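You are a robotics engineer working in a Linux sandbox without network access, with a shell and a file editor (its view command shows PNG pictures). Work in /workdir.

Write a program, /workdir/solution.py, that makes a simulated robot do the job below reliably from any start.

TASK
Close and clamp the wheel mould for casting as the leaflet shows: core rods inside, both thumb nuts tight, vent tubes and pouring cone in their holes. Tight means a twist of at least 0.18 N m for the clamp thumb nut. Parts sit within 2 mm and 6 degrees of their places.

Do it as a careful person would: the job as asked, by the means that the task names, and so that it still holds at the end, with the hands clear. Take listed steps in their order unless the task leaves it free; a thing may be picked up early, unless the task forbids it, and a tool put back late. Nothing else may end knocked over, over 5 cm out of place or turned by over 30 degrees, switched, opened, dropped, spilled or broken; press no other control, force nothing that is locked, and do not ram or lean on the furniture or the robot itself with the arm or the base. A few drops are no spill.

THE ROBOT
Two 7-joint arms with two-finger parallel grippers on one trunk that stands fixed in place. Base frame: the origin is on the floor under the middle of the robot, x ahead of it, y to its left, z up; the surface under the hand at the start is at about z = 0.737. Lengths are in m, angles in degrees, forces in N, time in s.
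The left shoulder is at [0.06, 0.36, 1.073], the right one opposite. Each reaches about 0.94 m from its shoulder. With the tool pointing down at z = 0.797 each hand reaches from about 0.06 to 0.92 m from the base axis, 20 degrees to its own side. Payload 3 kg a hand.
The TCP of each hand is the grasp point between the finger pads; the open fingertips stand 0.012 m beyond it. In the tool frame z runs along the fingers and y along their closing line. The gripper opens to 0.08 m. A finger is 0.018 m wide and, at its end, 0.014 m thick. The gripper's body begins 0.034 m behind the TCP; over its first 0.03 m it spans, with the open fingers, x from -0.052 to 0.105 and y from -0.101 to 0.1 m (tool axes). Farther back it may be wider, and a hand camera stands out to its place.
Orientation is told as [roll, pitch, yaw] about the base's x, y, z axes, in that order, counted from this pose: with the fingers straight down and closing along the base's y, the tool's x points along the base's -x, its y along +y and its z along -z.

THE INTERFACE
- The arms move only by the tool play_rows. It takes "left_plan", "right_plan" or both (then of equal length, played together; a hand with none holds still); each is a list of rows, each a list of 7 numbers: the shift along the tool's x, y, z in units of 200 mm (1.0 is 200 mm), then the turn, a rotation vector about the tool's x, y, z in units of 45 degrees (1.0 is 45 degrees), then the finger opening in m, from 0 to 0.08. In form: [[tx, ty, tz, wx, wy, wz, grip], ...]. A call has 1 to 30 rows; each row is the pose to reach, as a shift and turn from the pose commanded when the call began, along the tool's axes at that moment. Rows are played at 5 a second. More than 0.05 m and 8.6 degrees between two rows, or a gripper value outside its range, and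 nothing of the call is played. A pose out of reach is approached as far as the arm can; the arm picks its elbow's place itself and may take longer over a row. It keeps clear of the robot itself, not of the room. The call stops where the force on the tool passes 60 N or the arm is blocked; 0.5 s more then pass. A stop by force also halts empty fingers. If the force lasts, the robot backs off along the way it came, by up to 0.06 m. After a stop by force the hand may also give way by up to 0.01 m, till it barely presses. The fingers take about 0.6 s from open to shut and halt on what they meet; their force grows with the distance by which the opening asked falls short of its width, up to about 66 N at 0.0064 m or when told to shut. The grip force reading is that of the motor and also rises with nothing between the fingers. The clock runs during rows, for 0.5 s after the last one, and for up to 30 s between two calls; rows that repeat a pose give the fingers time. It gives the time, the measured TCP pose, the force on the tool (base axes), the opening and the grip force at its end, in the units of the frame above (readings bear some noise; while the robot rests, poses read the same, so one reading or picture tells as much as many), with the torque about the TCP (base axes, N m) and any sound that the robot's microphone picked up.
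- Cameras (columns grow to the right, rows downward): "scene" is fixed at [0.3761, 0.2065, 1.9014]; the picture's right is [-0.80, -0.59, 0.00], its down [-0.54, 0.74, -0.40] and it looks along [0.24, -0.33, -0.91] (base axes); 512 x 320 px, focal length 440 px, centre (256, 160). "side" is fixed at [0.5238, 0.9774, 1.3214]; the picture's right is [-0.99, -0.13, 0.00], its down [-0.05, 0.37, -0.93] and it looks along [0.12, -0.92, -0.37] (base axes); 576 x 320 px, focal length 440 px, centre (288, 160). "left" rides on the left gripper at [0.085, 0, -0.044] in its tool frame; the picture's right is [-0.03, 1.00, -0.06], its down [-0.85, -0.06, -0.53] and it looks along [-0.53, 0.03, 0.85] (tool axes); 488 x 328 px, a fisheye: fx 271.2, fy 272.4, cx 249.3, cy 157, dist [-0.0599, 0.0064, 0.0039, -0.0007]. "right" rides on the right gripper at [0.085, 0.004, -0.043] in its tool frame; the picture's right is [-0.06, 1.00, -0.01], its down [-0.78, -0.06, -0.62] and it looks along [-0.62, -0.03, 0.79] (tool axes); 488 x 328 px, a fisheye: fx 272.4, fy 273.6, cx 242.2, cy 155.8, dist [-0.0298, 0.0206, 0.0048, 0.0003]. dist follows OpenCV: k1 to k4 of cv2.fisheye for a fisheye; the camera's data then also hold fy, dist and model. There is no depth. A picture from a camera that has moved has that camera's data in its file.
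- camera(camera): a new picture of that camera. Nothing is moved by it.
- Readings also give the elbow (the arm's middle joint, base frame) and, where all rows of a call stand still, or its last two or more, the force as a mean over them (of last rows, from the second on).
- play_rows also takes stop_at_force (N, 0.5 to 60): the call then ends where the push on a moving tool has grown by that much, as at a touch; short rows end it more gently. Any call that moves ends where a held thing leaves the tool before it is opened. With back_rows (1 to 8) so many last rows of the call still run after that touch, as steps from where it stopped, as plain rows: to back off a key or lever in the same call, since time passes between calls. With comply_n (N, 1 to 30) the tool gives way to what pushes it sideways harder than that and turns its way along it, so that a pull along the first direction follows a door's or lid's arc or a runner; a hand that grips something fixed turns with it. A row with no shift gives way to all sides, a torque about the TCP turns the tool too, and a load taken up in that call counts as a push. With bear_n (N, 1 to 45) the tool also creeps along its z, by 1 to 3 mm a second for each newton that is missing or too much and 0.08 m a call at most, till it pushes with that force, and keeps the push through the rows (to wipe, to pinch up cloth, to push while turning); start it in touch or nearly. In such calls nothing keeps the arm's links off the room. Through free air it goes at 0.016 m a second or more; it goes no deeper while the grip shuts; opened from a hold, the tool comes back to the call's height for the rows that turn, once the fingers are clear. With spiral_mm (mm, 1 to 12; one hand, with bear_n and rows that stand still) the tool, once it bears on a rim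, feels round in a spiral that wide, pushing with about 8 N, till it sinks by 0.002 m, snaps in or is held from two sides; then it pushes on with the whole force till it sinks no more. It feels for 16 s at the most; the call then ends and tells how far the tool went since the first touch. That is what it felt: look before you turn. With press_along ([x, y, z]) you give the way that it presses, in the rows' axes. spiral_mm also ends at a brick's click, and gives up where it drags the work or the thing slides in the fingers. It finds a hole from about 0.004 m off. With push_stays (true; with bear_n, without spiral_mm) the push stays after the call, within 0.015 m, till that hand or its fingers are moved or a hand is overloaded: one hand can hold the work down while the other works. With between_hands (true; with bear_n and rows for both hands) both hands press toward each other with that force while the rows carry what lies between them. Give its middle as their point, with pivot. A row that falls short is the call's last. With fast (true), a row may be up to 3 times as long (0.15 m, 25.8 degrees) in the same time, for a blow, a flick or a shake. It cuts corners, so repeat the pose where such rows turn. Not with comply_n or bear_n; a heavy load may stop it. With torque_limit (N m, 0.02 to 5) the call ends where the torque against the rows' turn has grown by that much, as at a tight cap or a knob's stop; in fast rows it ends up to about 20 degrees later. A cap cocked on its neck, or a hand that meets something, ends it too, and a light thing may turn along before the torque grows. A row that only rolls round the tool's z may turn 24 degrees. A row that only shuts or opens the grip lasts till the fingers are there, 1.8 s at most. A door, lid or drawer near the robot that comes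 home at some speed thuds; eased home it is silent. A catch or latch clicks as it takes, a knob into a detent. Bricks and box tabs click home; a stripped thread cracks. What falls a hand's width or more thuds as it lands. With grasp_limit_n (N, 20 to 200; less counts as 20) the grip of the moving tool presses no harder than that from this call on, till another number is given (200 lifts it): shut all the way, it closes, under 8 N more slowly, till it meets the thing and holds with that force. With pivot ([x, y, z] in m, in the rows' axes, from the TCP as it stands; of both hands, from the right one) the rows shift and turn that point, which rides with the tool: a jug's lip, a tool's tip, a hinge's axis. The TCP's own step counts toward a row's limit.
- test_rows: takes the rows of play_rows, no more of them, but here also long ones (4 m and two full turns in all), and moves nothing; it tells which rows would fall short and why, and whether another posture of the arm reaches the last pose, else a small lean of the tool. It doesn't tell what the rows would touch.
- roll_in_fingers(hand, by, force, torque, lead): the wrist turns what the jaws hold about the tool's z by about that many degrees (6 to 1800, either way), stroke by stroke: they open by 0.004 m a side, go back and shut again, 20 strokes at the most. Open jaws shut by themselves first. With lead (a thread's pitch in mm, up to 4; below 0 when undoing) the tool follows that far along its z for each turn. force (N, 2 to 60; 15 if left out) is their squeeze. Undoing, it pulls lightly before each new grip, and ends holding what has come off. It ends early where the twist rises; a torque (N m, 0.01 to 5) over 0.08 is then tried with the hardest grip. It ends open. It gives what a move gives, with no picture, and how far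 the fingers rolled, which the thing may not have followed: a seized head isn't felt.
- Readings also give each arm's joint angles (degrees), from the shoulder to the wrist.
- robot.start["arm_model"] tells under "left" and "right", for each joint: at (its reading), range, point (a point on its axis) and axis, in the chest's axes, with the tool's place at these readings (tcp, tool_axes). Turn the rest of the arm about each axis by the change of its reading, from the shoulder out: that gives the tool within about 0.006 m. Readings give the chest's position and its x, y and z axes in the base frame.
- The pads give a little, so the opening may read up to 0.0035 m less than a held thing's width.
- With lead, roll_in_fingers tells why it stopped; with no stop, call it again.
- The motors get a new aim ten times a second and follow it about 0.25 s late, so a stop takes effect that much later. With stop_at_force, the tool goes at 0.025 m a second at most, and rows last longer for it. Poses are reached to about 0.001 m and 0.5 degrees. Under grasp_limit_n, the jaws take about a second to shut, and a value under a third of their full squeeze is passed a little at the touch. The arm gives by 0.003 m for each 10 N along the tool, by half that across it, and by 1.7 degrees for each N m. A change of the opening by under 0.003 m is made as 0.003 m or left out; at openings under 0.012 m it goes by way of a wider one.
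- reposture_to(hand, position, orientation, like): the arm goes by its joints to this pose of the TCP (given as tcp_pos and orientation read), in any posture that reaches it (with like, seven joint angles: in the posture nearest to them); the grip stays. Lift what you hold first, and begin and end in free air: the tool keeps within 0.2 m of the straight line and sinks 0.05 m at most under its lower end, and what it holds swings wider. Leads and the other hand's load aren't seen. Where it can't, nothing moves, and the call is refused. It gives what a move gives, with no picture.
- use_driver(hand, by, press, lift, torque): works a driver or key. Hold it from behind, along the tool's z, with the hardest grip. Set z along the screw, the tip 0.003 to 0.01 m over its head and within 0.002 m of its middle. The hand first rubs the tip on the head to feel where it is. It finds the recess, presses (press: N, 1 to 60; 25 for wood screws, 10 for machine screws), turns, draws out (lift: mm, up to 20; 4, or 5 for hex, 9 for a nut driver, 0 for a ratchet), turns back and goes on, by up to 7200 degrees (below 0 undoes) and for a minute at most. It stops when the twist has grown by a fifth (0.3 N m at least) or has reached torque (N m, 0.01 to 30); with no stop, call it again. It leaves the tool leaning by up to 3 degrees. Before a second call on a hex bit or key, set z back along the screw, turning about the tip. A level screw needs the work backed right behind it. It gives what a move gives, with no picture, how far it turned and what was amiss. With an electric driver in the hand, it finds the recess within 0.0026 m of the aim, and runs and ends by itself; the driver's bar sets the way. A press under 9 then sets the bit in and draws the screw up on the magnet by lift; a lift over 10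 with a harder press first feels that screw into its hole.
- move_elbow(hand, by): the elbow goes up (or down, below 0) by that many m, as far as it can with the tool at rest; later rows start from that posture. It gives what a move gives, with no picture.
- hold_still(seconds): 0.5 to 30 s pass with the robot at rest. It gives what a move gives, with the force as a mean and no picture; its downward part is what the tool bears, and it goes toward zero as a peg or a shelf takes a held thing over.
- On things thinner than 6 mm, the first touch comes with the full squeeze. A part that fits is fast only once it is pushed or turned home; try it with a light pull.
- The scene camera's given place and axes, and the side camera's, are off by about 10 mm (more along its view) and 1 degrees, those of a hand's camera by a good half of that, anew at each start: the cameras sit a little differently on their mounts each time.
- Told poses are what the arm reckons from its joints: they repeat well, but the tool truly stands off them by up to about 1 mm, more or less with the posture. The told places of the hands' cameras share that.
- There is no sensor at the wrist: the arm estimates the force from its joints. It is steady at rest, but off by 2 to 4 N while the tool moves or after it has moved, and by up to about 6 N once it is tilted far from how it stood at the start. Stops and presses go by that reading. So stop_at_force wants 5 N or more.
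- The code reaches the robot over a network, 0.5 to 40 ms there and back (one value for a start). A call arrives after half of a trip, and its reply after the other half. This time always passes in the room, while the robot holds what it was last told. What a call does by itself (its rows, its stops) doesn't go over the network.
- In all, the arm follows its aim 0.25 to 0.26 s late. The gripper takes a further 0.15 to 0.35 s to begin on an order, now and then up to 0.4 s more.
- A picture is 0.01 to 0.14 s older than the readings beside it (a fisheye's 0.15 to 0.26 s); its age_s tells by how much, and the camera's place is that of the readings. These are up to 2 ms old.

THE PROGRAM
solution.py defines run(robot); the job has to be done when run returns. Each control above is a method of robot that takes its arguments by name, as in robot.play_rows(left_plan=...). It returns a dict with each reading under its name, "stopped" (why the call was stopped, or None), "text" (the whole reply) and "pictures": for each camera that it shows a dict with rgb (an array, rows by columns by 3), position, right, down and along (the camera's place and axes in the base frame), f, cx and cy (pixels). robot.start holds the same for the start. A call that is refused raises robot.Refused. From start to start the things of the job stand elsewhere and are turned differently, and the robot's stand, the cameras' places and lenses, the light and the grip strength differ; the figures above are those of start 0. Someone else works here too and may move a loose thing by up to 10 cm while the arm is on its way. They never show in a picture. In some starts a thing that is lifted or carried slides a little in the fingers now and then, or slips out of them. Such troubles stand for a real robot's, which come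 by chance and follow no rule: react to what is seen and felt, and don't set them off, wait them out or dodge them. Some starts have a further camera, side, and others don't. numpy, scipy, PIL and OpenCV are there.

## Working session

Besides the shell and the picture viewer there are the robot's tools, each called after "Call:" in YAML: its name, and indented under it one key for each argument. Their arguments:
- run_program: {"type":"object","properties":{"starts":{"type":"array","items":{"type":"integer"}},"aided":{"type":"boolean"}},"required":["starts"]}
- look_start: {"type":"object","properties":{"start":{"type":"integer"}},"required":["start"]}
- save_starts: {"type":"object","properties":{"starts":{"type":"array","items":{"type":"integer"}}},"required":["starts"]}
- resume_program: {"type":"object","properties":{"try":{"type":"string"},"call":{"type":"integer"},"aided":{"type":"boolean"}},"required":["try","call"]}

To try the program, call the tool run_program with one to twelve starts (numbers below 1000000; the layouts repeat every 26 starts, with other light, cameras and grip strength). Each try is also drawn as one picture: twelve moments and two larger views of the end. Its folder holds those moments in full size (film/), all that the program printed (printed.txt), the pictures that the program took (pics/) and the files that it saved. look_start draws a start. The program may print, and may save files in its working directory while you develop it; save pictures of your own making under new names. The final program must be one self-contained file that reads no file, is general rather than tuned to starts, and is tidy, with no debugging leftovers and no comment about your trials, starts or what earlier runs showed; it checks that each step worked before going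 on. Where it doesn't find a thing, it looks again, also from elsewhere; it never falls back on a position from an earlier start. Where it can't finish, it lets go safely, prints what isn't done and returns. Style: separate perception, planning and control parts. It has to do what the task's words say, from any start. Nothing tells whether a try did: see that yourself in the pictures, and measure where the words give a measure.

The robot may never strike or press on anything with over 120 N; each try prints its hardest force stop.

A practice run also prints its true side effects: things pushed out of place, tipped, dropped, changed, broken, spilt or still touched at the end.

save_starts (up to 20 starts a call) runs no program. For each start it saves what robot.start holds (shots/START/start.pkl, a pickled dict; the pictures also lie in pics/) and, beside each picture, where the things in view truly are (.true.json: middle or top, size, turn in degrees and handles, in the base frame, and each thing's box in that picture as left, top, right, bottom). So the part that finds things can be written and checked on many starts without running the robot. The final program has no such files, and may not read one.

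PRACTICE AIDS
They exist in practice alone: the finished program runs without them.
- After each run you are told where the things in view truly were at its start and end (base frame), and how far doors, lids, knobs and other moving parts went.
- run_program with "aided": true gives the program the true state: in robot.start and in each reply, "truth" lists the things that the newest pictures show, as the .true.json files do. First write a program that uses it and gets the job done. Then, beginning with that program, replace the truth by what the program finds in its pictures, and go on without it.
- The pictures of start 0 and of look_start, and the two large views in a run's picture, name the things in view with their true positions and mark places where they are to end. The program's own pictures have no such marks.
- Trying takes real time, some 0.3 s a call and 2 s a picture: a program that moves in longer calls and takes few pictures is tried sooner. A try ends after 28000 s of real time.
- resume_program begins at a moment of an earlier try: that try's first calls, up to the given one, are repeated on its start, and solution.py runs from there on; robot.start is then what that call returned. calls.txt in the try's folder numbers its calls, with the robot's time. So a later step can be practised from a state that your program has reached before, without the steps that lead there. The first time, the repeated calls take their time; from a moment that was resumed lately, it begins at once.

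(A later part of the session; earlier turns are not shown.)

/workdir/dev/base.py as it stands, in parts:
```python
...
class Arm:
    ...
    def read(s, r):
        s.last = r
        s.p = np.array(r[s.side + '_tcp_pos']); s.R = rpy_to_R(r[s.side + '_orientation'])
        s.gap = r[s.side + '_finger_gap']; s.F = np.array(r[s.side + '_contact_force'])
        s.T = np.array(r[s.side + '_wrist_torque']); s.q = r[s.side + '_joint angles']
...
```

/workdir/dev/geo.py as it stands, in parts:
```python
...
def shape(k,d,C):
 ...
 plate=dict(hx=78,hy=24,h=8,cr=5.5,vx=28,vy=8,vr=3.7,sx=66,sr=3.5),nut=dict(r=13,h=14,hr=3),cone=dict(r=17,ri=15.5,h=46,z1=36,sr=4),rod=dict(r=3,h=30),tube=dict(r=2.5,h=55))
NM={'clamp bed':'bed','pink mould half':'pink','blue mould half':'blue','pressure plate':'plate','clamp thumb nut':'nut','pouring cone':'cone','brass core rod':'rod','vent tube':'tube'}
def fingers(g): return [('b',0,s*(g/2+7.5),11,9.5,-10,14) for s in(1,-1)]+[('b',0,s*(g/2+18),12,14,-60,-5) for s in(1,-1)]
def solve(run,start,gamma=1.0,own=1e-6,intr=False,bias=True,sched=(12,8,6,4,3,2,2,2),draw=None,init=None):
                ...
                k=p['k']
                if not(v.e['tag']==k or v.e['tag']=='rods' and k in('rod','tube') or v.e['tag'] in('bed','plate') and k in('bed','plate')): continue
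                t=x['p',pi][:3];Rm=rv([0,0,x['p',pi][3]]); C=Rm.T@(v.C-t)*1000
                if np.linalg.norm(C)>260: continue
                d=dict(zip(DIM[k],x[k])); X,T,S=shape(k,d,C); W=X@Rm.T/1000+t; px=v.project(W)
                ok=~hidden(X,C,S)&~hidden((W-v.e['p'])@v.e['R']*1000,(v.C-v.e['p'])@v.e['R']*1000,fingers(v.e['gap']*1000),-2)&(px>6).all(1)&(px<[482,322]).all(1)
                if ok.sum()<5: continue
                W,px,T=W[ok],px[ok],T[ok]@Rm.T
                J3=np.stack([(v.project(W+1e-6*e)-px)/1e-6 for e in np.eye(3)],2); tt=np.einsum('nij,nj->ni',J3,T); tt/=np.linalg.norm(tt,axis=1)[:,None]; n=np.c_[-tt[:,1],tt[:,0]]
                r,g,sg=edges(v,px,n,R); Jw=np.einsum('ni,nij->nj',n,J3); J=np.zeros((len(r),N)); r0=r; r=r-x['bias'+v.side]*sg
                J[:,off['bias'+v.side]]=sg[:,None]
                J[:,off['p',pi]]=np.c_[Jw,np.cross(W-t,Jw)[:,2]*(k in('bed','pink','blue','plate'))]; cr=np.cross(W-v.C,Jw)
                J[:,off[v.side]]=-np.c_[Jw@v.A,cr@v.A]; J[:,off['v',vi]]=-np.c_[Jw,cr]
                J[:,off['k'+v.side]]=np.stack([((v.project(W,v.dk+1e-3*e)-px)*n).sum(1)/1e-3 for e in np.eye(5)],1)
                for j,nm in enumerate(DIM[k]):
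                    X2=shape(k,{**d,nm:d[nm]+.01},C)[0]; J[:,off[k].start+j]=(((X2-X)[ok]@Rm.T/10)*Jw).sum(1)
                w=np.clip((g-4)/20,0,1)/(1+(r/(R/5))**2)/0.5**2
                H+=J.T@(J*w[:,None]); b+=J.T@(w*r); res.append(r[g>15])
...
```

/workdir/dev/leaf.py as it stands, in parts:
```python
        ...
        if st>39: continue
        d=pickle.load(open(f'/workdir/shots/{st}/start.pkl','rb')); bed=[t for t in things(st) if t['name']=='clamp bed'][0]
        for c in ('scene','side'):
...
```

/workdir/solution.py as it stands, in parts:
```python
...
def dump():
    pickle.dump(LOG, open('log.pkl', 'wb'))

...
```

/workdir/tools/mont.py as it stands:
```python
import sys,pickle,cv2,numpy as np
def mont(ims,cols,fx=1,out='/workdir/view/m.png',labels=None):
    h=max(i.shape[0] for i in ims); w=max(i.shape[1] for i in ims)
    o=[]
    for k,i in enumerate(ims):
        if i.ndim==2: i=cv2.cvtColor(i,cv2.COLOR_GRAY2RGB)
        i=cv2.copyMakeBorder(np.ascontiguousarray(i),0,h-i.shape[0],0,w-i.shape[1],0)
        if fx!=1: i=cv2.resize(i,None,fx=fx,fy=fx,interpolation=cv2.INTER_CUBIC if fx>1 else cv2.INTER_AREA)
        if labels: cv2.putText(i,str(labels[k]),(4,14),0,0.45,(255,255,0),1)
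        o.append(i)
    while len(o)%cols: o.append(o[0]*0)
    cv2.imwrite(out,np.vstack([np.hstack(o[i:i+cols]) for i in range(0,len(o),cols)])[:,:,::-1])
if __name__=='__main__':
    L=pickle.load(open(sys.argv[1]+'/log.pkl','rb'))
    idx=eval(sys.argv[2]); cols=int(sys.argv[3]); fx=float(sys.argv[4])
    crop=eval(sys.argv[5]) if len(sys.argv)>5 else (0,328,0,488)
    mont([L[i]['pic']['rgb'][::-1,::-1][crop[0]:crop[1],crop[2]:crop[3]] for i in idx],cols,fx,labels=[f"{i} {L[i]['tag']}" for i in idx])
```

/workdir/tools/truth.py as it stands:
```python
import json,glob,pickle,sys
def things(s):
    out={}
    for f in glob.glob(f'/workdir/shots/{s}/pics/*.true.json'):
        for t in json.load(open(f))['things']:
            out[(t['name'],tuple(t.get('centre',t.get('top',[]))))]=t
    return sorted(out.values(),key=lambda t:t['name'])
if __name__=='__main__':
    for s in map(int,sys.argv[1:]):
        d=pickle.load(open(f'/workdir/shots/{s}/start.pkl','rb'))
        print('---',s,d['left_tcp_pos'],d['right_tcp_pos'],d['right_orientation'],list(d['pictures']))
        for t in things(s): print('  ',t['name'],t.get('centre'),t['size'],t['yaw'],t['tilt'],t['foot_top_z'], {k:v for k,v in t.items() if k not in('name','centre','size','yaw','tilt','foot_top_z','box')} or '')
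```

View /workdir/view/m.png

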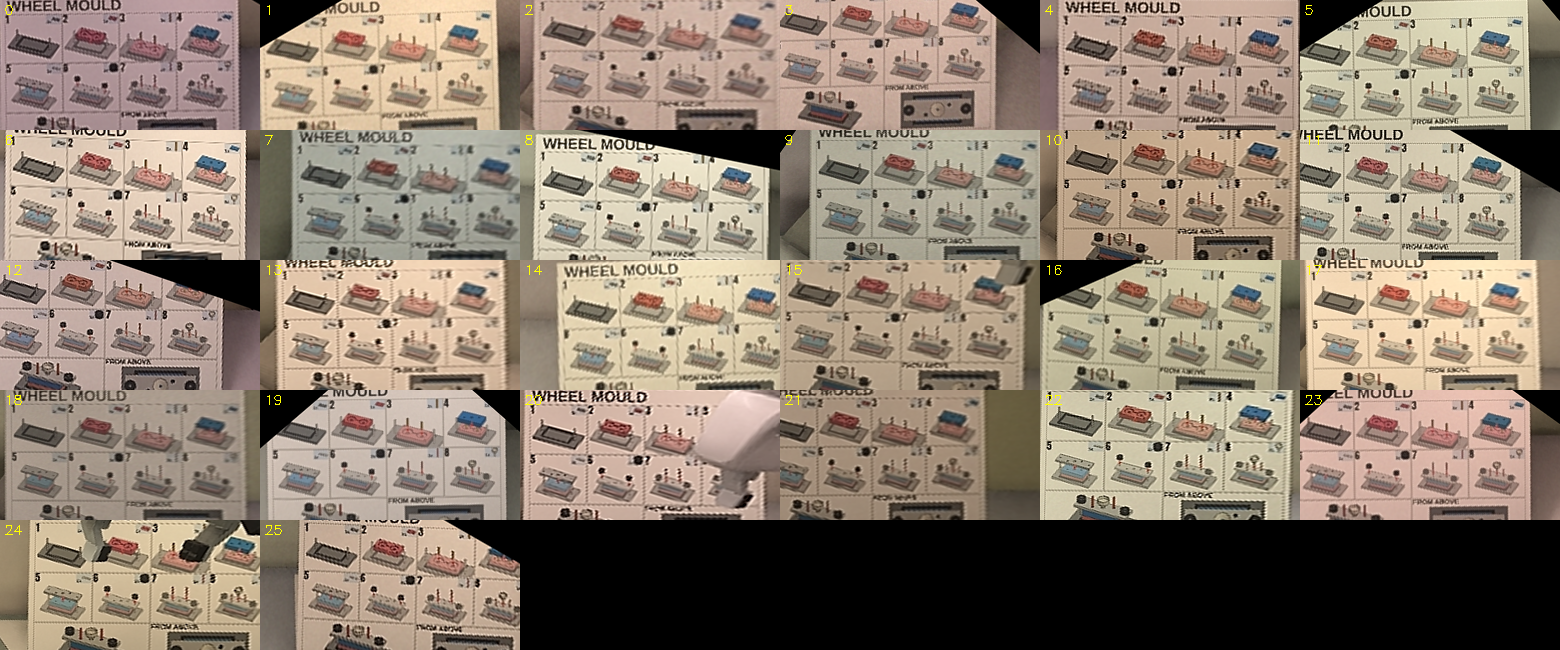

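```bash
cd /workdir && python3 - <<'E'
import pickle,numpy as np
from scipy.spatial.transform import Rotation as Rot
np.set_printoptions(precision=3,suppress=True)
L=pickle.load(open('runs/007_start24/log.pkl','rb'))
for s in('left','right'):
    o=[];A0=None
    for e in L:
        if e['side']!=s: continue
        p=e['pic'];A=e['R'].T@np.column_stack([p['right'],p['down'],p['along']]); A0=A if A0 is None else A0
        Ac=np.column_stack([p['right'],p['down'],p['along']])
        o.append(np.r_[Ac.T@(e['p']-p['position'])*1000,Rot.from_matrix(A@A0.T).as_rotvec(degrees=True)])
    print(s,np.mean(o,0),np.std(o,0))
D=np.diag([-1,1,-1.]);o=[]
for st in range(40):
    d=pickle.load(open(f'shots/{st}/start.pkl','rb'))
    for s in('left','right'):
        R=Rot.from_euler('xyz',d[s+'_orientation'],degrees=True).as_matrix()@D; p=d['pictures'][s]; a=R.T@p['along']
        o.append(np.r_[R.T@(p['position']-d[s+'_tcp_pos'])*1000,np.degrees(np.arctan2(a[2],-a[0])),np.degrees(a[1]),p['f'],p['cx'],p['cy'],d[s+'_tcp_pos'][0],d[s+'_tcp_pos'][1]*(1 if s=='left' else -1),d[s+'_tcp_pos'][2],d['chest position'][2],np.abs(d[s+'_orientation']).max()])
print(np.min(o,0));print(np.max(o,0))
E
cat > src/10_shapes.py <<'E'
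"""Close and clamp the wheel mould as its leaflet shows.

The order is: pink half, core rods, blue half, pressure plate, thumb nuts, vent tubes, pouring cone.
The file has five parts: shapes, perception, planning, control and the job.
Lengths are in metres and angles in degrees, except in the parts' shapes, which are in millimetres.
"""
import itertools
from collections import namedtuple

import cv2
import numpy as np
from scipy.spatial.transform import Rotation

# ======================================================================================================
# Shapes: frames, and what the parts look like
# ======================================================================================================

MM = 0.001
UP = np.array([0.0, 0.0, 1.0])
FINGERS_DOWN = np.diag([-1.0, 1.0, -1.0])


class Setback(Exception):
    """A step did not work out, but may be tried again."""


def unit(vector):
    return np.asarray(vector, float) / np.maximum(np.linalg.norm(vector, axis=-1, keepdims=True), 1e-12)


def rotation(vector):
    return Rotation.from_rotvec(vector, degrees=True).as_matrix()


def rotation_vector(matrix):
    return Rotation.from_matrix(matrix).as_rotvec(degrees=True)


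def frame(axes, origin):
    pose = np.eye(4)
    pose[:3, :3], pose[:3, 3] = axes, origin
    return pose


def upright(origin, yaw=0.0):
    return frame(rotation(yaw * UP), origin)


def inverse(pose):
    return frame(pose[:3, :3].T, -pose[:3, :3].T @ pose[:3, 3])


def transform(pose, points):
    return np.asarray(points) @ pose[:3, :3].T + pose[:3, 3]


def shifted(pose, shift):
    return frame(pose[:3, :3], pose[:3, 3] + shift)


def at_height(pose, z):
    return shifted(pose, (z - pose[2, 3]) * UP)


def turned(pose, vector, pivot):
    turn = rotation(vector)
    return frame(turn @ pose[:3, :3], pivot + turn @ (pose[:3, 3] - pivot))


def bearing(vector):
    return np.degrees(np.arctan2(vector[1], vector[0]))


def heading(yaw):
    return np.array([np.cos(np.radians(yaw)), np.sin(np.radians(yaw)), 0.0])


def wrapped(angle, period=360.0):
    return (angle + period / 2) % period - period / 2


def swing(start, end):
    """The smallest turn that takes one direction into another."""
    axis = np.cross(start, end)
    return unit(axis) * np.degrees(np.arctan2(np.linalg.norm(axis), np.dot(start, end)))


def tilt_of(pose):
    return np.linalg.norm(swing(UP, pose[:3, 2]))


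# How the colour changes from outside an outline to inside it. A crease may go either way.
CREASE = np.zeros(3)
DARK, PALE = unit([-1, -1, -1]), unit([1, 0, 0])
PINK, BLUE, RED = unit([1, -1, 0]), unit([-0.3, -0.7, 1]), unit([0.5, -1, 0])
BLACK, BRASS, WOOD = unit([0, -1, -1]), unit([0.3, 0, -1]), unit([1, 0, -1])


def edge_table(point, tangent, inward, tint):
    """Edge samples, one a row: place, direction, way into the surface, colour change."""
    return np.hstack(np.broadcast_arrays(point, tangent, inward, tint))


def straight_edge(start, end, inward, tint, step):
    count = max(2, int(np.linalg.norm(end - start) / step))
    share = np.linspace(0, 1, count + 2)[1:-1, None]
    return edge_table(start + share * (end - start), unit(end - start), inward, tint)


def spokes(radius, step):
    angle = np.linspace(0, 2 * np.pi, max(12, int(2 * np.pi * radius / step)), endpoint=False)
    return np.column_stack([np.cos(angle), np.sin(angle), np.zeros_like(angle)])


def slab_passage(start, run, low, high):
    """Where rays enter and leave the space between two planes."""
    run = np.where(np.abs(run) < 1e-9, 1e-9, run)
    first, second = (low - start) / run, (high - start) / run
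    return np.minimum(first, second), np.maximum(first, second)


class Block:
    """A box. Of a shiny one only the top's outline counts, as its sides mirror the mat."""

    def __init__(self, low, high, tint=None, shiny=False):
        self.low, self.high = np.array(low, float), np.array(high, float)
        self.tint, self.shiny = tint, shiny

    def edges(self, eye, step):
        if self.tint is None:
            return
        middle, half = (self.low + self.high) / 2, (self.high - self.low) / 2
        normals = [sign * np.eye(3)[axis] for axis in (2, 1, 0) for sign in (1, -1)]
        faces = [(normal, normal @ (eye - middle - normal * half) > 0) for normal in normals]
        for (first, first_seen), (second, second_seen) in itertools.combinations(faces, 2):
            if first @ second or not (first_seen or second_seen) or (self.shiny and first[2] < 1):
                continue
            centre, run = middle + (first + second) * half, (1 - np.abs(first + second)) * half
            tint = CREASE if first_seen and second_seen and not self.shiny else self.tint
            yield straight_edge(centre - run, centre + run, -second if first_seen else -first, tint, step)

    def blocks(self, eye, points, grow):
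        enter, leave = slab_passage(eye, points - eye, self.low - grow, self.high + grow)
        return np.minimum(leave.min(1), 1) > np.maximum(enter.max(1), 0)

    def distance(self, points):
        beyond = np.maximum(self.low - points, points - self.high)
        return np.linalg.norm(np.maximum(beyond, 0), axis=1) + np.minimum(beyond.max(1), 0)

    def skin(self, step):
        ticks = [np.linspace(low, high, int((high - low) / step) + 2) for low, high in zip(self.low, self.high)]
        points = np.stack(np.meshgrid(*ticks), -1).reshape(-1, 3)
        return points[self.distance(points) > -1e-6]


class Post:
    """A cylinder along z."""

    def __init__(self, x, y, bottom, top, radius, tint=None):
        self.foot, self.head = np.array([x, y, bottom], float), np.array([x, y, top], float)
        self.radius, self.tint = radius, tint

    def edges(self, eye, step):
        if self.tint is None:
            return
        away = (eye - self.foot)[:2]
        if np.linalg.norm(away) > self.radius:
            for sign in (1, -1):
                out = heading(bearing(away) + sign * np.degrees(np.arccos(self.radius / np.linalg.norm(away))))
                yield straight_edge(self.foot + self.radius * out, self.head + self.radius * out, -out,
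                                    self.tint, step)
        out = spokes(self.radius, step)
        for centre, normal in ((self.head, UP), (self.foot, -UP)):
            rim = centre + self.radius * out
            wall_seen = ((eye - rim) * out).sum(1) > 0
            if normal @ (eye - centre) > 0:
                yield edge_table(rim, np.cross(UP, out), -out, np.where(wall_seen[:, None], CREASE, self.tint))
            else:
                yield edge_table(rim, np.cross(UP, out), -normal, self.tint)[wall_seen]

    def blocks(self, eye, points, grow):
        run, away = points - eye, (eye - self.foot)[:2]
        enter, leave = slab_passage(eye[2], run[:, 2], self.foot[2] - grow, self.head[2] + grow)
        square, mixed = (run[:, :2] ** 2).sum(1) + 1e-9, run[:, :2] @ away
        root = np.sqrt(np.maximum(mixed ** 2 - square * (away @ away - (self.radius + grow) ** 2), 0))
        enter, leave = np.maximum(enter, (-mixed - root) / square), np.minimum(leave, (root - mixed) / square)
        return np.minimum(leave, 1) > np.maximum(enter, 0)

    def skin(self, step):
        levels = np.linspace(self.foot, self.head, int((self.head - self.foot)[2] / step) + 2)
        return np.vstack([(levels[:, None] + self.radius * spokes(self.radius, step)).reshape(-1, 3), self.head])


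class Hole:
    """The rim of a round hole in a level face."""

    def __init__(self, x, y, z, radius):
        self.centre, self.radius = np.array([x, y, z], float), radius

    def edges(self, eye, step):
        if eye[2] > self.centre[2]:
            out = spokes(self.radius, 0.7 * step)
            yield edge_table(self.centre + self.radius * out, np.cross(UP, out), -out, DARK)


class Wall:
    """The outer (facing 1) or inner (facing -1) wall of the bed's dark fence."""

    def __init__(self, half_length, half_width, bottom, top, facing):
        self.half, self.bottom, self.top, self.facing = np.array([half_length, half_width, 0]), bottom, top, facing

    def edges(self, eye, step):
        for side in map(heading, (0, 90, 180, 270)):
            centre, run, normal = side * self.half, np.cross(UP, side) * self.half, side * self.facing
            z, inward = (self.bottom, UP) if normal @ (eye - centre) > 0 else (self.top, -normal)
            yield straight_edge(centre - run + z * UP, centre + run + z * UP, inward, DARK, step)


def slab(half_length, half_width, height, tint, shiny=False):
    return Block((-half_length, -half_width, 0), (half_length, half_width, height), tint, shiny)


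class Shape:
    """A kind of part at full size, with its origin in the middle of its foot and x along its length."""

    def __init__(self, name, solids, marks=()):
        self.name, self.solids, self.marks = name, list(solids), list(marks)
        self.round = isinstance(self.solids[0], Post)
        self.skin = np.vstack([solid.skin(4.0) for solid in self.solids])
        self.half_length, self.half_width, self.height = self.skin.max(0)
        self.slender = self.half_length < 5

    def edges(self, eye, step):
        return np.vstack([table for item in self.solids + self.marks for table in item.edges(eye, step)])


BOTH = (1, -1)
BED_FLOOR, FENCE_TOP, STUD_TOP, HALF_HEIGHT, PLATE_HEIGHT, HUB_HEIGHT = 10.5, 15.3, 61.0, 18.0, 8.0, 12.4
STUD, CORE, VENT = np.array([66.0, 0, 0]), np.array([24.0, 0, 0]), np.array([27.0, 11.0, 0])

BED = Shape("clamp bed",
            [slab(84, 41.2, BED_FLOOR, PALE, shiny=True)]
            + [Block((x - 3.2, -34, 0), (x + 3.2, 34, FENCE_TOP)) for x in (53.7, -53.7)]
            + [Block((-57, y - 3.2, 0), (57, y + 3.2, FENCE_TOP)) for y in (30.7, -30.7)]
            + [Post(*(sign * STUD[:2]), BED_FLOOR, STUD_TOP, 2.95) for sign in BOTH],
            [Wall(56.95, 33.95, BED_FLOOR, FENCE_TOP, 1), Wall(50.5, 27.5, BED_FLOOR, FENCE_TOP, -1)])
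PINK_HALF = Shape("pink mould half",
                  [slab(50, 27, HALF_HEIGHT, PINK)],
                  [Hole(*(sign * CORE[:2]), z, radius) for sign in BOTH
                   for z, radius in ((HALF_HEIGHT, 15.75), (HUB_HEIGHT, 3.25))])
BLUE_HALF = Shape("blue mould half",
                  [slab(50, 27, HALF_HEIGHT, BLUE)],
                  [Hole(0, 0, HALF_HEIGHT, 4.25)] + [Hole(*(sign * VENT[:2]), HALF_HEIGHT, 2.75) for sign in BOTH])
PLATE = Shape("pressure plate",
              [slab(78, 24, PLATE_HEIGHT, PALE, shiny=True)],
              [Hole(0, 0, PLATE_HEIGHT, 5.25)]
              + [Hole(*(sign * place[:2]), PLATE_HEIGHT, radius) for sign in BOTH
                 for place, radius in ((VENT, 3.65), (STUD, 3.2))])
NUT = Shape("thumb nut", [Post(0, 0, 0, 14, 12.9, BLACK)], [Hole(0, 0, 14, 3.1)])
ROD = Shape("core rod", [Post(0, 0, 0, 30, 2.92, BRASS)])
TUBE = Shape("vent tube", [Post(0, 0, 0, 55, 2.42, RED)], [Hole(0, 0, 55, 1.5)])
CONE = Shape("pouring cone",
             [Post(0, 0, 36, 46, 17, PALE), Post(0, 0, 0, 22, 3.95, PALE)]
             + [Post(0, 0, z, 36, 4 + (z - 22) * 13 / 14) for z in (25, 28, 31, 34)],
             [Hole(0, 0, 46, 15.5)])
RACK = Shape("wooden rack", [slab(90, 15, 15, WOOD)])
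STAND = Shape("wooden stand", [slab(20, 20, 16, WOOD)], [Hole(0, 0, 16, 4.6)])
E
python3 tools/mont.py runs/007_start24 "[19,20,23]" 3 3 "(30,200,150,340)"
```

```text
left [ 7.408 50.783 87.815 -0.015 -0.027  0.002] [0.152 0.164 0.173 0.034 0.036 0.021]
right [ 3.225 40.555 87.029 -0.031 -0.001  0.032] [0.131 0.147 0.124 0.032 0.03  0.03 ]
[ 82.556  -7.2   -47.7    50.988  -4.057 234.4   229.4   154.2     0.406
   0.048   0.984   1.073   0.   ]
[ 95.      7.2   -38.4    60.736   4.    278.6   258.6   173.8     0.659
   0.567   1.104   1.073   0.3  ]
```

View /workdir/view/m.png

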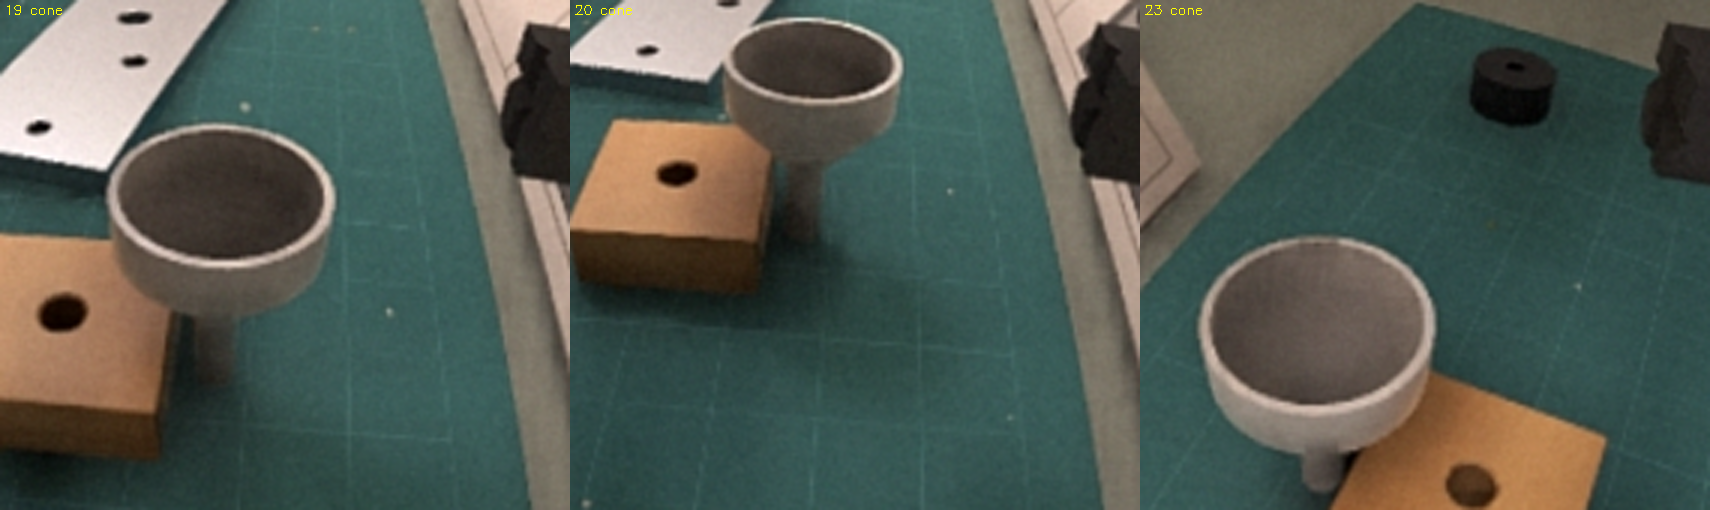

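```bash
cd /workdir && python3 - <<'E'
s=open('src/10_shapes.py').read()
s=s.replace('DARK, PALE = unit([-1, -1, -1]), unit([1, 0, 0])','DARK, PALE, GREY = unit([-1, -1, -1]), unit([1, 0, 0]), unit([1, -0.4, -0.3])')
s=s.replace('[Post(0, 0, 36, 46, 17, PALE), Post(0, 0, 0, 22, 3.95, PALE)]','[Post(0, 0, 36, 46, 17, PALE), Post(0, 0, 0, 20, 3.95, GREY)]')
s=s.replace('4 + (z - 22) * 13 / 14) for z in (25, 28, 31, 34)]','4 + (z - 19) * 13 / 17) for z in (20, 23, 26, 29, 32, 34)]')
open('src/10_shapes.py','w').write(s)
E
cat > src/20_fit.py <<'E'


# ======================================================================================================
# Perception: cameras, fitting shapes to pictures, and finding the parts
# ======================================================================================================

class Part:
    """One thing in the room: its shape, its pose and the metres to a millimetre of its shape."""

    def __init__(self, shape, pose, size):
        self.shape, self.pose, self.size = shape, pose, size

    @property
    def origin(self):
        return self.pose[:3, 3]

    @property
    def middle(self):
        return self.to_base(self.shape.height / 2 * UP)

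    def to_base(self, points):
        return transform(self.pose, np.asarray(points) * self.size)

    def to_own(self, points):
        return transform(inverse(self.pose), points) / self.size

    def skin(self):
        return self.to_base(self.shape.skin)

    def at(self, pose):
        return Part(self.shape, pose, self.size)

    def hides(self, eye, points, grow):
        eye, points = self.to_own(eye), self.to_own(points)
        return np.any([solid.blocks(eye, points, grow) for solid in self.shape.solids], axis=0)


def finger_blocks(gap):
    """The two fingers in the tool's frame, in millimetres."""
    sections = ((9.0, 0.0, 14.0, -7.0, 12.0), (10.0, 8.0, 21.0, -18.0, -7.0), (11.0, 12.0, 32.0, -45.0, -18.0))
    blocks = []
    for sign, (half_width, inner, outer, back, front) in itertools.product(BOTH, sections):
        near, far = sorted((sign * (gap / MM / 2 + inner), sign * (gap / MM / 2 + outer)))
        blocks.append(Block((-half_width, near, back), (half_width, far, front)))
    return blocks


def told_pose(picture):
    axes = np.column_stack([picture["right"], picture["down"], picture["along"]])
    return frame(Rotation.from_matrix(axes).as_matrix(), picture["position"])


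class Mount:
    """How a camera sits on what carries it. The pose starts as the told one and is corrected by calibration."""

    def __init__(self, pose):
        self.pose = pose


class View:
    """A picture, with the pose of the tool that carried the camera. A fixed camera has no fingers."""

    def __init__(self, picture, mount, tool, gap=None):
        self.image = picture["rgb"].astype(np.float32)
        self.mount, self.tool = mount, tool
        self.fingers = [] if gap is None else finger_blocks(gap)
        self.focal = np.array([picture["f"], picture.get("fy", picture["f"])])
        self.centre = np.array([picture["cx"], picture["cy"]])
        self.distortion = picture.get("dist")

    @property
    def camera(self):
        return self.tool @ self.mount.pose

    @property
    def eye(self):
        return self.camera[:3, 3]

    def project(self, points):
        local = transform(inverse(self.camera), points)
        if self.distortion is None:
            gain = 1 / np.maximum(local[..., 2], 1e-6)
        else:
            radius = np.hypot(local[..., 0], local[..., 1]) + 1e-12
            angle = np.minimum(np.arctan2(radius, local[..., 2]), 1.6)
            gain = angle * np.polyval([*self.distortion[::-1], 1.0], angle ** 2) / radius
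        return local[..., :2] * gain[..., None] * self.focal + self.centre

    def shows(self, points):
        """Which points lie inside the picture and not behind the fingers."""
        pixels = self.project(points)
        inside = (pixels > 4).all(1) & (pixels < np.array(self.image.shape[1::-1]) - 5).all(1)
        inside &= np.linalg.norm((pixels - self.centre) / self.focal, axis=1) < 0.95
        to_tool = inverse(self.tool)
        eye, local = transform(to_tool, self.eye) / MM, transform(to_tool, points) / MM
        for block in self.fingers:
            inside[inside] = ~block.blocks(eye, local[inside], 1.2)
        return inside


def sample(image, pixels, method=cv2.INTER_LINEAR):
    pixels = pixels.astype(np.float32)
    return cv2.remap(image, pixels[..., 0], pixels[..., 1], method, borderMode=cv2.BORDER_REPLICATE)


class Outline:
    """The edges of a part that a view should show, and where the picture has them."""

    FAINT, CLEAR = 4.0, 16.0

    def __init__(self, part, view, others):
        self.view = view
        pixel = np.linalg.norm(part.middle - view.eye) / view.focal[0] / part.size
        table = part.shape.edges(part.to_own(view.eye), pixel * (1.5 if part.shape.round else 2.5))
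        points = part.to_base(table[:, :3])
        seen = view.shows(points) & ~part.hides(view.eye, points, -0.3)
        for other in others:
            if other is not part:
                seen &= ~other.hides(view.eye, points + 2 * MM * unit(view.eye - points), 0.8)
        table, self.points = table[seen], points[seen]
        self.pixels, self.tint = view.project(self.points), table[:, 9:]
        self.tinted = self.tint.any(1)
        slope = np.stack([view.project(self.points + 1e-6 * step) - self.pixels for step in np.eye(3)], 2) / 1e-6
        along, inward = (np.einsum("nij,nj->ni", slope, table[:, i:i + 3] @ part.pose[:3, :3].T) for i in (3, 6))
        across = unit(along)[:, ::-1] * [-1, 1]
        self.normal = across * np.where((across * inward).sum(1) < 0, -1, 1)[:, None]
        self.gradient = np.einsum("ni,nij->nj", self.normal, slope)

    def __len__(self):
        return int(self.tinted.sum())

    def best_shift(self, span):
        """The shift in the picture that lays most of the outline on edges of the right colour change."""
        smooth = cv2.GaussianBlur(self.view.image, (0, 0), 1.3)
        shifts = np.array(list(itertools.product(np.arange(-span, span + 1, 1.5), repeat=2)))
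        some = np.flatnonzero(self.tinted)[::len(self) // 200 + 1]
        pixels, rise = self.pixels[some, None] + shifts, 0
        for axis in (0, 1):
            change = sample(cv2.Sobel(smooth, cv2.CV_32F, 1 - axis, axis, scale=1 / 8), pixels)
            rise = rise + np.einsum("nsc,nc->ns", change, self.tint[some]) * self.normal[some, axis, None]
        score = np.tanh(np.maximum(rise, 0) / 5).sum(0) * (1 - 0.1 * (shifts ** 2).sum(1) / span ** 2)
        return shifts[score.argmax()]

    def trace(self, reach, shift=(0.0, 0.0)):
        """For each sample: how many pixels inward its edge lies, and how clear that edge is (0 to 1)."""
        steps = np.arange(-reach - 1.5, reach + 1.6, 0.5)
        line = (self.pixels + shift)[:, None] + steps[:, None] * self.normal[:, None]
        sideways = (self.normal[:, ::-1] * [-1, 1])[:, None]
        profile = np.mean([sample(self.view.image, line + k * sideways, cv2.INTER_CUBIC) for k in (-1, 0, 1)], 0)
        change, places = profile[:, 3:] - profile[:, :-3], steps[3:] - 0.75
        size = np.linalg.norm(change, axis=2)
        fitting = np.where(self.tinted[:, None], 2 * np.einsum("nsc,nc->ns", change, self.tint), size * (reach < 3))
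        strength = np.clip(fitting, 0, size)
        peak = (size[:, 1:-1] >= size[:, 2:]) & (size[:, 1:-1] > size[:, :-2])
        merit = peak * np.tanh(strength[:, 1:-1] / 30) * np.exp(-0.7 * (places[1:-1] / reach) ** 2)
        rows, best = np.arange(len(size)), merit.argmax(1) + 1
        before, top, after = (size[rows, best + k] for k in (-1, 0, 1))
        found = places[best] + np.clip(0.25 * (before - after) / np.minimum(before - 2 * top + after, -1e-6), -1, 1)
        # The bright side of an edge spreads a little into the dark one.
        contrast = change[rows, best].sum(1) / (np.abs(profile[rows, best] + profile[rows, best + 3]).sum(1) + 3)
        clarity = np.clip((strength[rows, best] - self.FAINT) / (self.CLEAR - self.FAINT), 0, 1)
        return found + 0.33 * contrast, clarity * (merit.max(1) > 0)

    def equations(self, reach, span):
        """Offsets in pixels and their robust weights."""
        shift = self.best_shift(span) if span else np.zeros(2)
        offset, clarity = self.trace(reach, shift)
        return offset + self.normal @ shift, clarity / (1 + (4 * offset / reach) ** 2) / (0.3 * reach) ** 2

    def motion_columns(self, pose):
        """How the samples move in the picture when the part shifts along and turns about a frame's axes."""
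        lever = np.cross(self.points - pose[:3, 3], self.gradient)
        return np.hstack([self.gradient @ pose[:3, :3], np.radians(lever) @ pose[:3, :3]])

    def hits(self):
        offset, clarity = self.trace(2)
        return ((np.abs(offset) < 1.0) & (clarity > 0.15))[self.tinted]


def outlines(part, views, others):
    return [outline for outline in (Outline(part, view, others) for view in views) if len(outline) >= 6]


def support(part, views, others):
    """The share of a part's outline that the pictures bear out."""
    hits = np.concatenate([np.zeros(4)] + [outline.hits() for outline in outlines(part, views, others)])
    return hits.mean()


def twist(step):
    return frame(rotation(step[3:]), step[:3])


def spread(across, up, tilt, yaw):
    """How far a part may be from where it is thought to be, in millimetres and degrees."""
    return np.array([across * MM, across * MM, up * MM, tilt, tilt, yaw])


def fit(part, views, others, doubt, span=0, reaches=(5, 3, 2, 2), about=None):
    """Move a part onto its edges in the views, and tell how well it then fits.

    The doubt is told along and about the axes of the frame `about`. With a span, the outline is first
    slid by up to that many pixels.
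    """
    about = upright(part.middle) if about is None else about
    start, total = inverse(about) @ part.pose, np.zeros(6)
    for index, reach in enumerate(reaches):
        matrix, pull = np.diag(doubt ** -2.0), -total / doubt ** 2
        for outline in outlines(part, views, others):
            offset, weight = outline.equations(reach, 0 if index else span)
            columns = outline.motion_columns(about)
            matrix, pull = matrix + columns.T @ (columns * weight[:, None]), pull + columns.T @ (weight * offset)
        total += np.linalg.solve(matrix, pull)
        part.pose = about @ twist(total) @ start
    return support(part, views, others)


def calibrate(bed, views, span, reaches):
    """Correct a hand camera's mount, with the bed's pose and the parts' size, from views of the bed.

    Each view may be shifted a little by itself, as the tool stands slightly off its told pose.
    """
    mount = views[0].mount
    doubt = np.concatenate([spread(10, 10, 0.02, 5), spread(6, 8, 0.7, 0.7), [0.03], [0.3 * MM] * 3 * len(views)])
    total = np.zeros(len(doubt))
    for index, reach in enumerate(reaches):
        matrix, pull = np.diag(doubt ** -2.0), -total / doubt ** 2
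        for number, view in enumerate(views):
            own = slice(13 + 3 * number, 16 + 3 * number)
            for outline in outlines(bed.at(shifted(bed.pose, total[own])), [view], []):
                offset, weight = outline.equations(reach, span if index == 0 and view is views[-1] else 0)
                columns = np.zeros((len(offset), len(doubt)))
                columns[:, :6] = outline.motion_columns(bed.pose)
                columns[:, 6:12] = -outline.motion_columns(view.camera)
                columns[:, 12] = ((outline.points - bed.origin) * outline.gradient).sum(1)
                columns[:, own] = outline.gradient
                matrix, pull = matrix + columns.T @ (columns * weight[:, None]), pull + columns.T @ (weight * offset)
        step = np.linalg.solve(matrix, pull)
        total += step
        bed.pose, mount.pose = bed.pose @ twist(step[:6]), mount.pose @ twist(step[6:12])
        bed.size *= 1 + step[12]
    return [support(bed.at(shifted(bed.pose, own)), [view], []) for view, own in zip(views, total[13:].reshape(-1, 3))]
E
cat > tools/lib.py <<'E'
import os; os.environ.setdefault('OPENBLAS_NUM_THREADS','1')
import sys,glob,pickle,time
sys.path.insert(0,'/workdir/tools')
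from mont import mont
for _f in sorted(glob.glob('/workdir/src/*.py')): exec(compile(open(_f).read(),_f,'exec'))
np.set_printoptions(precision=2,suppress=True,linewidth=170)
SH={'clamp bed':BED,'pink mould half':PINK_HALF,'blue mould half':BLUE_HALF,'pressure plate':PLATE,'clamp thumb nut':NUT,'pouring cone':CONE,'brass core rod':ROD,'vent tube':TUBE}
def true_parts(T):
    s=[t for t in T if t['name']=='teal project board'][0]['size'][0]/0.7*MM
    return [Part(SH[t['name']],upright(t['centre'][:2]+[t['foot_top_z'][0]],t['yaw']),s) for t in T if t['name'] in SH]
def draw(view,parts,others=None,fx=3,crop=None,flip=True):
    im=cv2.resize(view.image.clip(0,255).astype('u1'),None,fx=fx,fy=fx,interpolation=cv2.INTER_CUBIC); P=[]
    for p in parts:
        for o in outlines(p,[view],parts if others is None else others):
            off,cl=o.trace(2); P.append(o.pixels)
            for a,g in zip(o.pixels,(abs(off)<1)&(cl>.15)): cv2.circle(im,tuple(np.int32((a*fx+(fx-1)/2)*16)),14,(255,255,0) if g else (255,0,255),-1,cv2.LINE_AA,4)
    if crop:
        c=(view.project(parts[0].middle)*fx).astype(int); w,h=crop
        x=int(np.clip(c[0]-w//2,0,im.shape[1]-w)); y=int(np.clip(c[1]-h//2,0,im.shape[0]-h)); im=im[y:y+h,x:x+w]
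    return im[::-1,::-1] if flip else im
E
cat > dev/t1.py <<'E'
import sys; sys.path.insert(0,'/workdir/tools')
from lib import *
from truth import things
L=pickle.load(open('/workdir/runs/007_start24/log.pkl','rb')); P=true_parts(things(24))
for side in('left','right'):
    E=[e for e in L if e['side']==side]; m0=inverse(frame(E[0]['R'],E[0]['p']))@told_pose(E[0]['pic'])
    for sel in ([0,1,2,5,6],[0,1,2,4,5,6],[0,1,2,3,4,5,6,7]):
        m=Mount(m0); V=[View(e['pic'],m,told_pose(e['pic'])@inverse(m0),e['gap']) for e in E]
        bed=[p for p in P if p.shape is BED][0]; bed=Part(BED,turned(shifted(bed.pose,[.004,-.003,.005]),[0,0,2],bed.origin),.96*MM); t=time.time()
        for k in range(len(sel)):
            q=calibrate(bed,[V[i] for i in sel[:k+1]],30,(8,6,4,3,2,2))
        d=inverse(m0)@m.pose; print(side,d[:3,3]*1000,rotation_vector(d[:3,:3]),bed.origin*1000,round(bed.size*1000,4),np.array(q),round(time.time()-t,1))
    for p in P:
        tag={PINK_HALF:'pink',BLUE_HALF:'blue',PLATE:'plate',NUT:'nut',CONE:'cone',ROD:'rods',TUBE:'rods',BED:'bed'}[p.shape]
        vs=[v for v,e in zip(V,E) if e['tag']==tag and np.linalg.norm(v.eye-p.origin)<.25]
        if vs:
            q=p.at(shifted(p.pose,[.003,-.003,0])); q.size=bed.size; t=time.time()
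            s=fit(q,vs,[o for o in P if o is not p],spread(5,2,0.5,3),span=12); print('  ',p.shape.name,(q.origin-p.origin)*1000,round(tilt_of(q.pose),2),round(s,2),round(time.time()-t,2))
E
python3 dev/t1.py
```

```text
left [ -1.43   4.9  -10.7 ] [0.02 0.4  0.55] [593.89 -11.81 744.49] 1.0021 [0.99 0.99 0.99 0.98 0.95] 0.6
left [ -1.42   4.96 -10.5 ] [0.03 0.41 0.56] [593.97 -11.81 744.53] 1.001 [0.99 0.99 0.99 0.99 0.98 0.95] 0.8
left [ -1.45   4.91 -10.03] [0.04 0.37 0.66] [593.97 -11.89 744.45] 0.9989 [0.99 0.99 0.99 0.97 0.99 0.98 0.95 0.98] 1.3
   blue mould half [-0.31  0.78  0.03] 0.18 0.95 0.09
   core rod [-0.77  1.17 -0.69] 0.38 0.82 0.04
   core rod [-0.69  0.97  4.83] 0.6 0.56 0.04
   clamp bed [-0.07  1.11 -0.52] 0.16 0.98 0.25
   vent tube [-0.69  1.17 -0.24] 0.05 0.79 0.06
   vent tube [-0.23  1.45 -0.29] 0.29 0.76 0.05
right [-0.02 -2.34 -4.48] [-0.   -0.17  0.15] [593.72 -12.41 744.78] 0.9983 [0.99 0.99 0.98 0.98 0.94] 0.5
right [-0.15 -2.51 -4.55] [-0.02 -0.15  0.19] [593.65 -12.51 744.77] 0.9984 [0.99 0.99 0.98 0.99 0.98 0.93] 0.8
right [-0.22 -2.75 -5.13] [-0.09 -0.13  0.17] [593.41 -12.5  744.91] 1.0003 [0.99 0.99 0.98 0.95 0.99 0.98 0.93 0.99] 1.3
   clamp bed [-0.54  0.52 -0.1 ] 0.13 0.97 0.24
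   thumb nut [0.05 0.64 0.15] 0.12 0.97 0.05
   pink mould half [-0.15  0.02 -0.48] 0.47 0.79 0.12
   pouring cone [-0.03  0.36  0.06] 0.29 0.81 0.12
   pressure plate [-0.2   0.58 -0.28] 0.14 0.98 0.09
```

```bash
cd /workdir && cat > dev/t2.py <<'E'
import sys; sys.path.insert(0,'/workdir/tools')
from lib import *
from truth import things
def need(p,z,sg,lim=0.712):
    r=np.hypot(p[0]-.06,p[1]-.36*sg)
    for l in range(0,46):
        a=np.radians(l)
        if np.hypot(r-.088*np.cos(a)-.207*np.sin(a),1.073-z-.207*np.cos(a)+.088*np.sin(a))<lim: return l
    return 99
for s in range(26):
    T=things(s); P=true_parts(T); o=''
    if s+26<40: P+=[p for p in true_parts(things(s+26)) if min(np.linalg.norm(p.origin-q.origin) for q in P)>.005]
    for p in P:
        z=p.origin[2]+max(.014,p.shape.height*MM)
        n=[need(p.origin,z,sg) for sg in(1,-1)]
        if p.shape is BED:
            st=[[need(p.to_base(k*STUD),z+.02,sg) for k in BOTH] for sg in (1,-1)]
            if np.max(st): o+=f' BED{n}{st}'
        elif min(n)>0: o+=f' {p.shape.name}{n}'
    if o: print(s,o)
E
python3 dev/t2.py
```

```text
0  core rod[6, 12] BED[2, 0][[12, 0], [0, 0]] vent tube[6, 5] vent tube[18, 2] core rod[1, 28]
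1  thumb nut[2, 4]
2  pouring cone[2, 27]
3  thumb nut[5, 2]
4  thumb nut[99, 28] pressure plate[2, 15]
8  BED[0, 0][[0, 0], [0, 1]] thumb nut[99, 16]
9  vent tube[2, 10]
11  thumb nut[11, 1]
12  thumb nut[7, 33]
14  pouring cone[99, 5]
18  thumb nut[99, 2] pouring cone[99, 15] pressure plate[10, 4]
22  thumb nut[22, 4] pouring cone[99, 4]
23  pouring cone[32, 31]
25  BED[0, 0][[13, 0], [0, 0]] pouring cone[99, 13] pressure plate[26, 4] vent tube[3, 12]
```

```bash
cd /workdir && cat > src/50_arm.py <<'E'


# ======================================================================================================
# Control: moving an arm, and what a hand does with a part
# ======================================================================================================

class Arm:
    """One arm with its gripper and camera. Every move is reckoned from the measured pose."""

    ROW_SHIFT, ROW_TURN, ROWS_A_CALL = 0.04, 7.5, 30

    def __init__(self, robot, side, readings):
        self.robot, self.side, self.readings = robot, side, readings
        self.reach = Reach(robot.start, side)
        self.opening = 0.08
        self.told_mounts = [inverse(self.pose) @ told_pose(robot.start["pictures"][side])]
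        self.mount = Mount(self.told_mounts[0])

    def reading(self, name):
        return np.array(self.readings[f"{self.side}_{name}"], float)

    @property
    def pose(self):
        axes = Rotation.from_euler("xyz", self.reading("orientation"), degrees=True).as_matrix() @ FINGERS_DOWN
        return frame(axes, self.reading("tcp_pos"))

    @property
    def gap(self):
        return float(self.reading("finger_gap"))

    def call(self, control, **arguments):
        reply = getattr(self.robot, control)(**arguments)
        self.readings.update({name: value for name, value in reply.items() if name.startswith(("left_", "right_"))})
        return reply

    def play(self, poses, **options):
        """Play poses as the rows of one call."""
        to_tool = inverse(self.pose)
        steps = [to_tool @ pose for pose in poses]
        rows = [[*(step[:3, 3] / 0.2), *(rotation_vector(step[:3, :3]) / 45), self.opening] for step in steps]
        return self.call("play_rows", **{f"{self.side}_plan": np.array(rows).tolist()}, **options)

    def path(self, stations, stride):
        """Poses from here through the stations, turning the way that the wrist can follow."""
        poses, here = [], self.pose
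        for there in stations:
            first, last = self.reach.angles(here), self.reach.angles(there)
            way = there[:3, 3] - here[:3, 3]
            turn = np.linalg.norm((last - first)[:2]) + abs(last[2] - first[2])
            count = int(max(np.linalg.norm(way) / stride, turn / self.ROW_TURN)) + 1
            for share in np.linspace(0, 1, count + 1)[1:]:
                poses.append(frame(Reach.axes(first + share * (last - first)), here[:3, 3] + share * way))
            here = there
        return poses

    def move(self, *stations, stride=ROW_SHIFT, rest=0, **options):
        """Go through the stations. Tells whether the arm got there without being stopped."""
        poses = self.path(stations, stride) + [stations[-1]] * rest
        for first in range(0, len(poses), self.ROWS_A_CALL):
            if first and np.linalg.norm(poses[first - 1][:3, 3] - self.pose[:3, 3]) > 0.008:
                return False
            if self.play(poses[first:first + self.ROWS_A_CALL], **options)["stopped"]:
                return False
        return True

    def set_opening(self, opening, **options):
        self.opening = float(np.clip(opening, 0, 0.08))
        self.play([self.pose] * 2, **options)

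    def look(self):
        """A picture of the hand's camera. The tool's and the camera's readings are averaged, as both are noisy."""
        picture = self.robot.camera(camera=self.side)["pictures"][self.side]
        camera = told_pose(picture)
        self.told_mounts.append(inverse(self.pose) @ camera)
        tool = camera @ inverse(np.mean(self.told_mounts, axis=0))
        return View(picture, self.mount, shifted(tool, (self.pose[:3, 3] - tool[:3, 3]) / 2), self.gap)
E
cat > src/40_plan.py <<'E'


# ======================================================================================================
# Planning: what an arm reaches, what a hand would touch, and how to take each part
# ======================================================================================================

def tool_pose(origin, yaw, lean=0.0):
    """The tool with its camera looking toward `yaw` and its fingers leaning that way by `lean`."""
    return frame(rotation(yaw * UP) @ rotation([0, -lean, 0]) @ FINGERS_DOWN, origin)


class Reach:
    """The limits of one arm: how far it stretches and how far its wrist turns."""

    def __init__(self, start, side):
        model = start["arm_model"][side]
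        points, along = np.array(model["point"]), np.array(model["tool_axes"][2])
        self.outward = 1 if side == "left" else -1
        self.shoulder = np.array(start["chest position"]) + points[0] @ np.array(start["chest axes"])
        self.length = np.linalg.norm(points[3] - points[0]) + np.linalg.norm(points[4] - points[3])
        hand = np.array(model["tcp"]) - points[4]
        self.hand_length, self.wrist_offset = hand @ along, np.linalg.norm(np.cross(hand, along))

    def spare(self, pose):
        """How much farther the arm could stretch at a pose."""
        along, ray = pose[:3, 2], pose[:3, 3] - self.shoulder
        wrist = ray - self.hand_length * along - self.wrist_offset * unit(ray - (ray @ along) * along)
        return self.length - np.linalg.norm(wrist)

    def facing(self, point):
        """The yaw at which the hand looks straight away from the shoulder."""
        return bearing(point - self.shoulder)

    def angles(self, pose):
        """A pose's tilt about the base's x and y, and its yaw as the wrist would reach it."""
        tilt = swing(UP, -pose[:3, 2])
        middle = self.facing(pose[:3, 3]) - 45 * self.outward
        yaw = bearing(-(rotation(-tilt) @ pose[:3, 0]))
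        return np.array([tilt[0], tilt[1], middle + wrapped(yaw - middle)])

    @staticmethod
    def axes(angles):
        return rotation([angles[0], angles[1], 0]) @ rotation(angles[2] * UP) @ FINGERS_DOWN

    def wrist_turn(self, pose):
        """How far the hand is turned toward the robot's middle from looking straight away from the shoulder."""
        return self.outward * (self.facing(pose[:3, 3]) - self.angles(pose)[2])
E
cat > dev/wrap.py <<'E'


import pickle as _pk, time as _tm, traceback as _tb
np.set_printoptions(precision=2, suppress=True, linewidth=200)
class Tap:
    """Development only: records every call."""
    def __init__(s, robot):
        s.r = robot; s.start = robot.start; s.Refused = robot.Refused; s.log = [('start', {}, robot.start)]; s.truth = robot.start.get('truth')
    def __getattr__(s, n):
        def f(**kw):
            r = getattr(s.r, n)(**kw); s.log.append((n, kw, r))
            if r.get('truth'): s.truth = r['truth']
            odd = [l for l in r['text'].split('\n') if not l.startswith(('left_', 'right_', 'chest', 'clock', 'taken', 'stops so far', 'hardest', 'left joints', 'right joints'))]
            if odd: print(f'   [{len(s.log) - 1}] {n}', ' | '.join(odd).replace('the commanded pose is now the measured one', '').replace('(the readings are from after the stop)', '')[:330])
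            return r
        return f
_SH = {'clamp bed': BED, 'pink mould half': PINK_HALF, 'blue mould half': BLUE_HALF, 'pressure plate': PLATE, 'clamp thumb nut': NUT, 'pouring cone': CONE, 'brass core rod': ROD, 'vent tube': TUBE}
def true_parts(T, size):
    return [Part(_SH[t['name']], upright(t['centre'][:2] + [t['foot_top_z'][0]], t['yaw']), size) for t in T if t['name'] in _SH]
def note(*a):
    print(f"[{len(TAP.log) - 1} t={[r['clock'] for _, _, r in TAP.log if 'clock' in r][-1]:.0f}]", *a)
_run = run
def run(robot):
    global TAP
    TAP = Tap(robot); t = _tm.process_time()
    try:
        _run(TAP)
    except Exception:
        print(_tb.format_exc()); raise
    finally:
        _pk.dump(TAP.log, open('log.pkl', 'wb')); print('cpu', round(_tm.process_time() - t))
E
cat > dev/ex3.py <<'E'
def run(robot):
    rd = dict(robot.start); L, R = Arm(robot, 'left', rd), Arm(robot, 'right', rd)
    for A, B, s in ((L, R, 1), (R, L, -1)):
        A.move(tool_pose([0.48, 0.3 * s, 1.0], 0))
        B.move(tool_pose([0.45, -0.16 * s, 1.0], 90 * s, 50), rest=2)
        A.move(tool_pose([0.48, 0.10 * s, 0.97], 0), rest=2); B.look()
        A.move(tool_pose([0.45, 0.10 * s, 0.97], -90 * s), rest=2); B.look()
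        A.move(tool_pose([0.45, 0.12 * s, 0.97], 60 * s), rest=2); B.look()
        A.move(tool_pose([0.48, 0.3 * s, 1.0], 0))
    # how well do small corrections land?
    R.move(tool_pose([0.42, -0.32, 1.0], 0))
    for tgt in (tool_pose([0.6, 0.0, 0.86], 0), tool_pose([0.62, 0.03, 0.86], -90), tool_pose([0.74, 0.0, 0.86], -30)):
        L.move(shifted(tgt, [0.05, 0, 0.04]))
        for dz in (20, 20, 20, 20, 8, 6, 5, 4, 3, 3, 3, 0, -10):
            t = shifted(tgt, dz * MM * UP); L.move(t)
            print(dz, (L.pose - t)[:3, 3] / MM, rotation_vector(L.pose[:3, :3] @ t[:3, :3].T), L.reading('contact_force'))
E
cat src/*.py dev/ex3.py dev/wrap.py > solution.py
```

```text
(no output)
```

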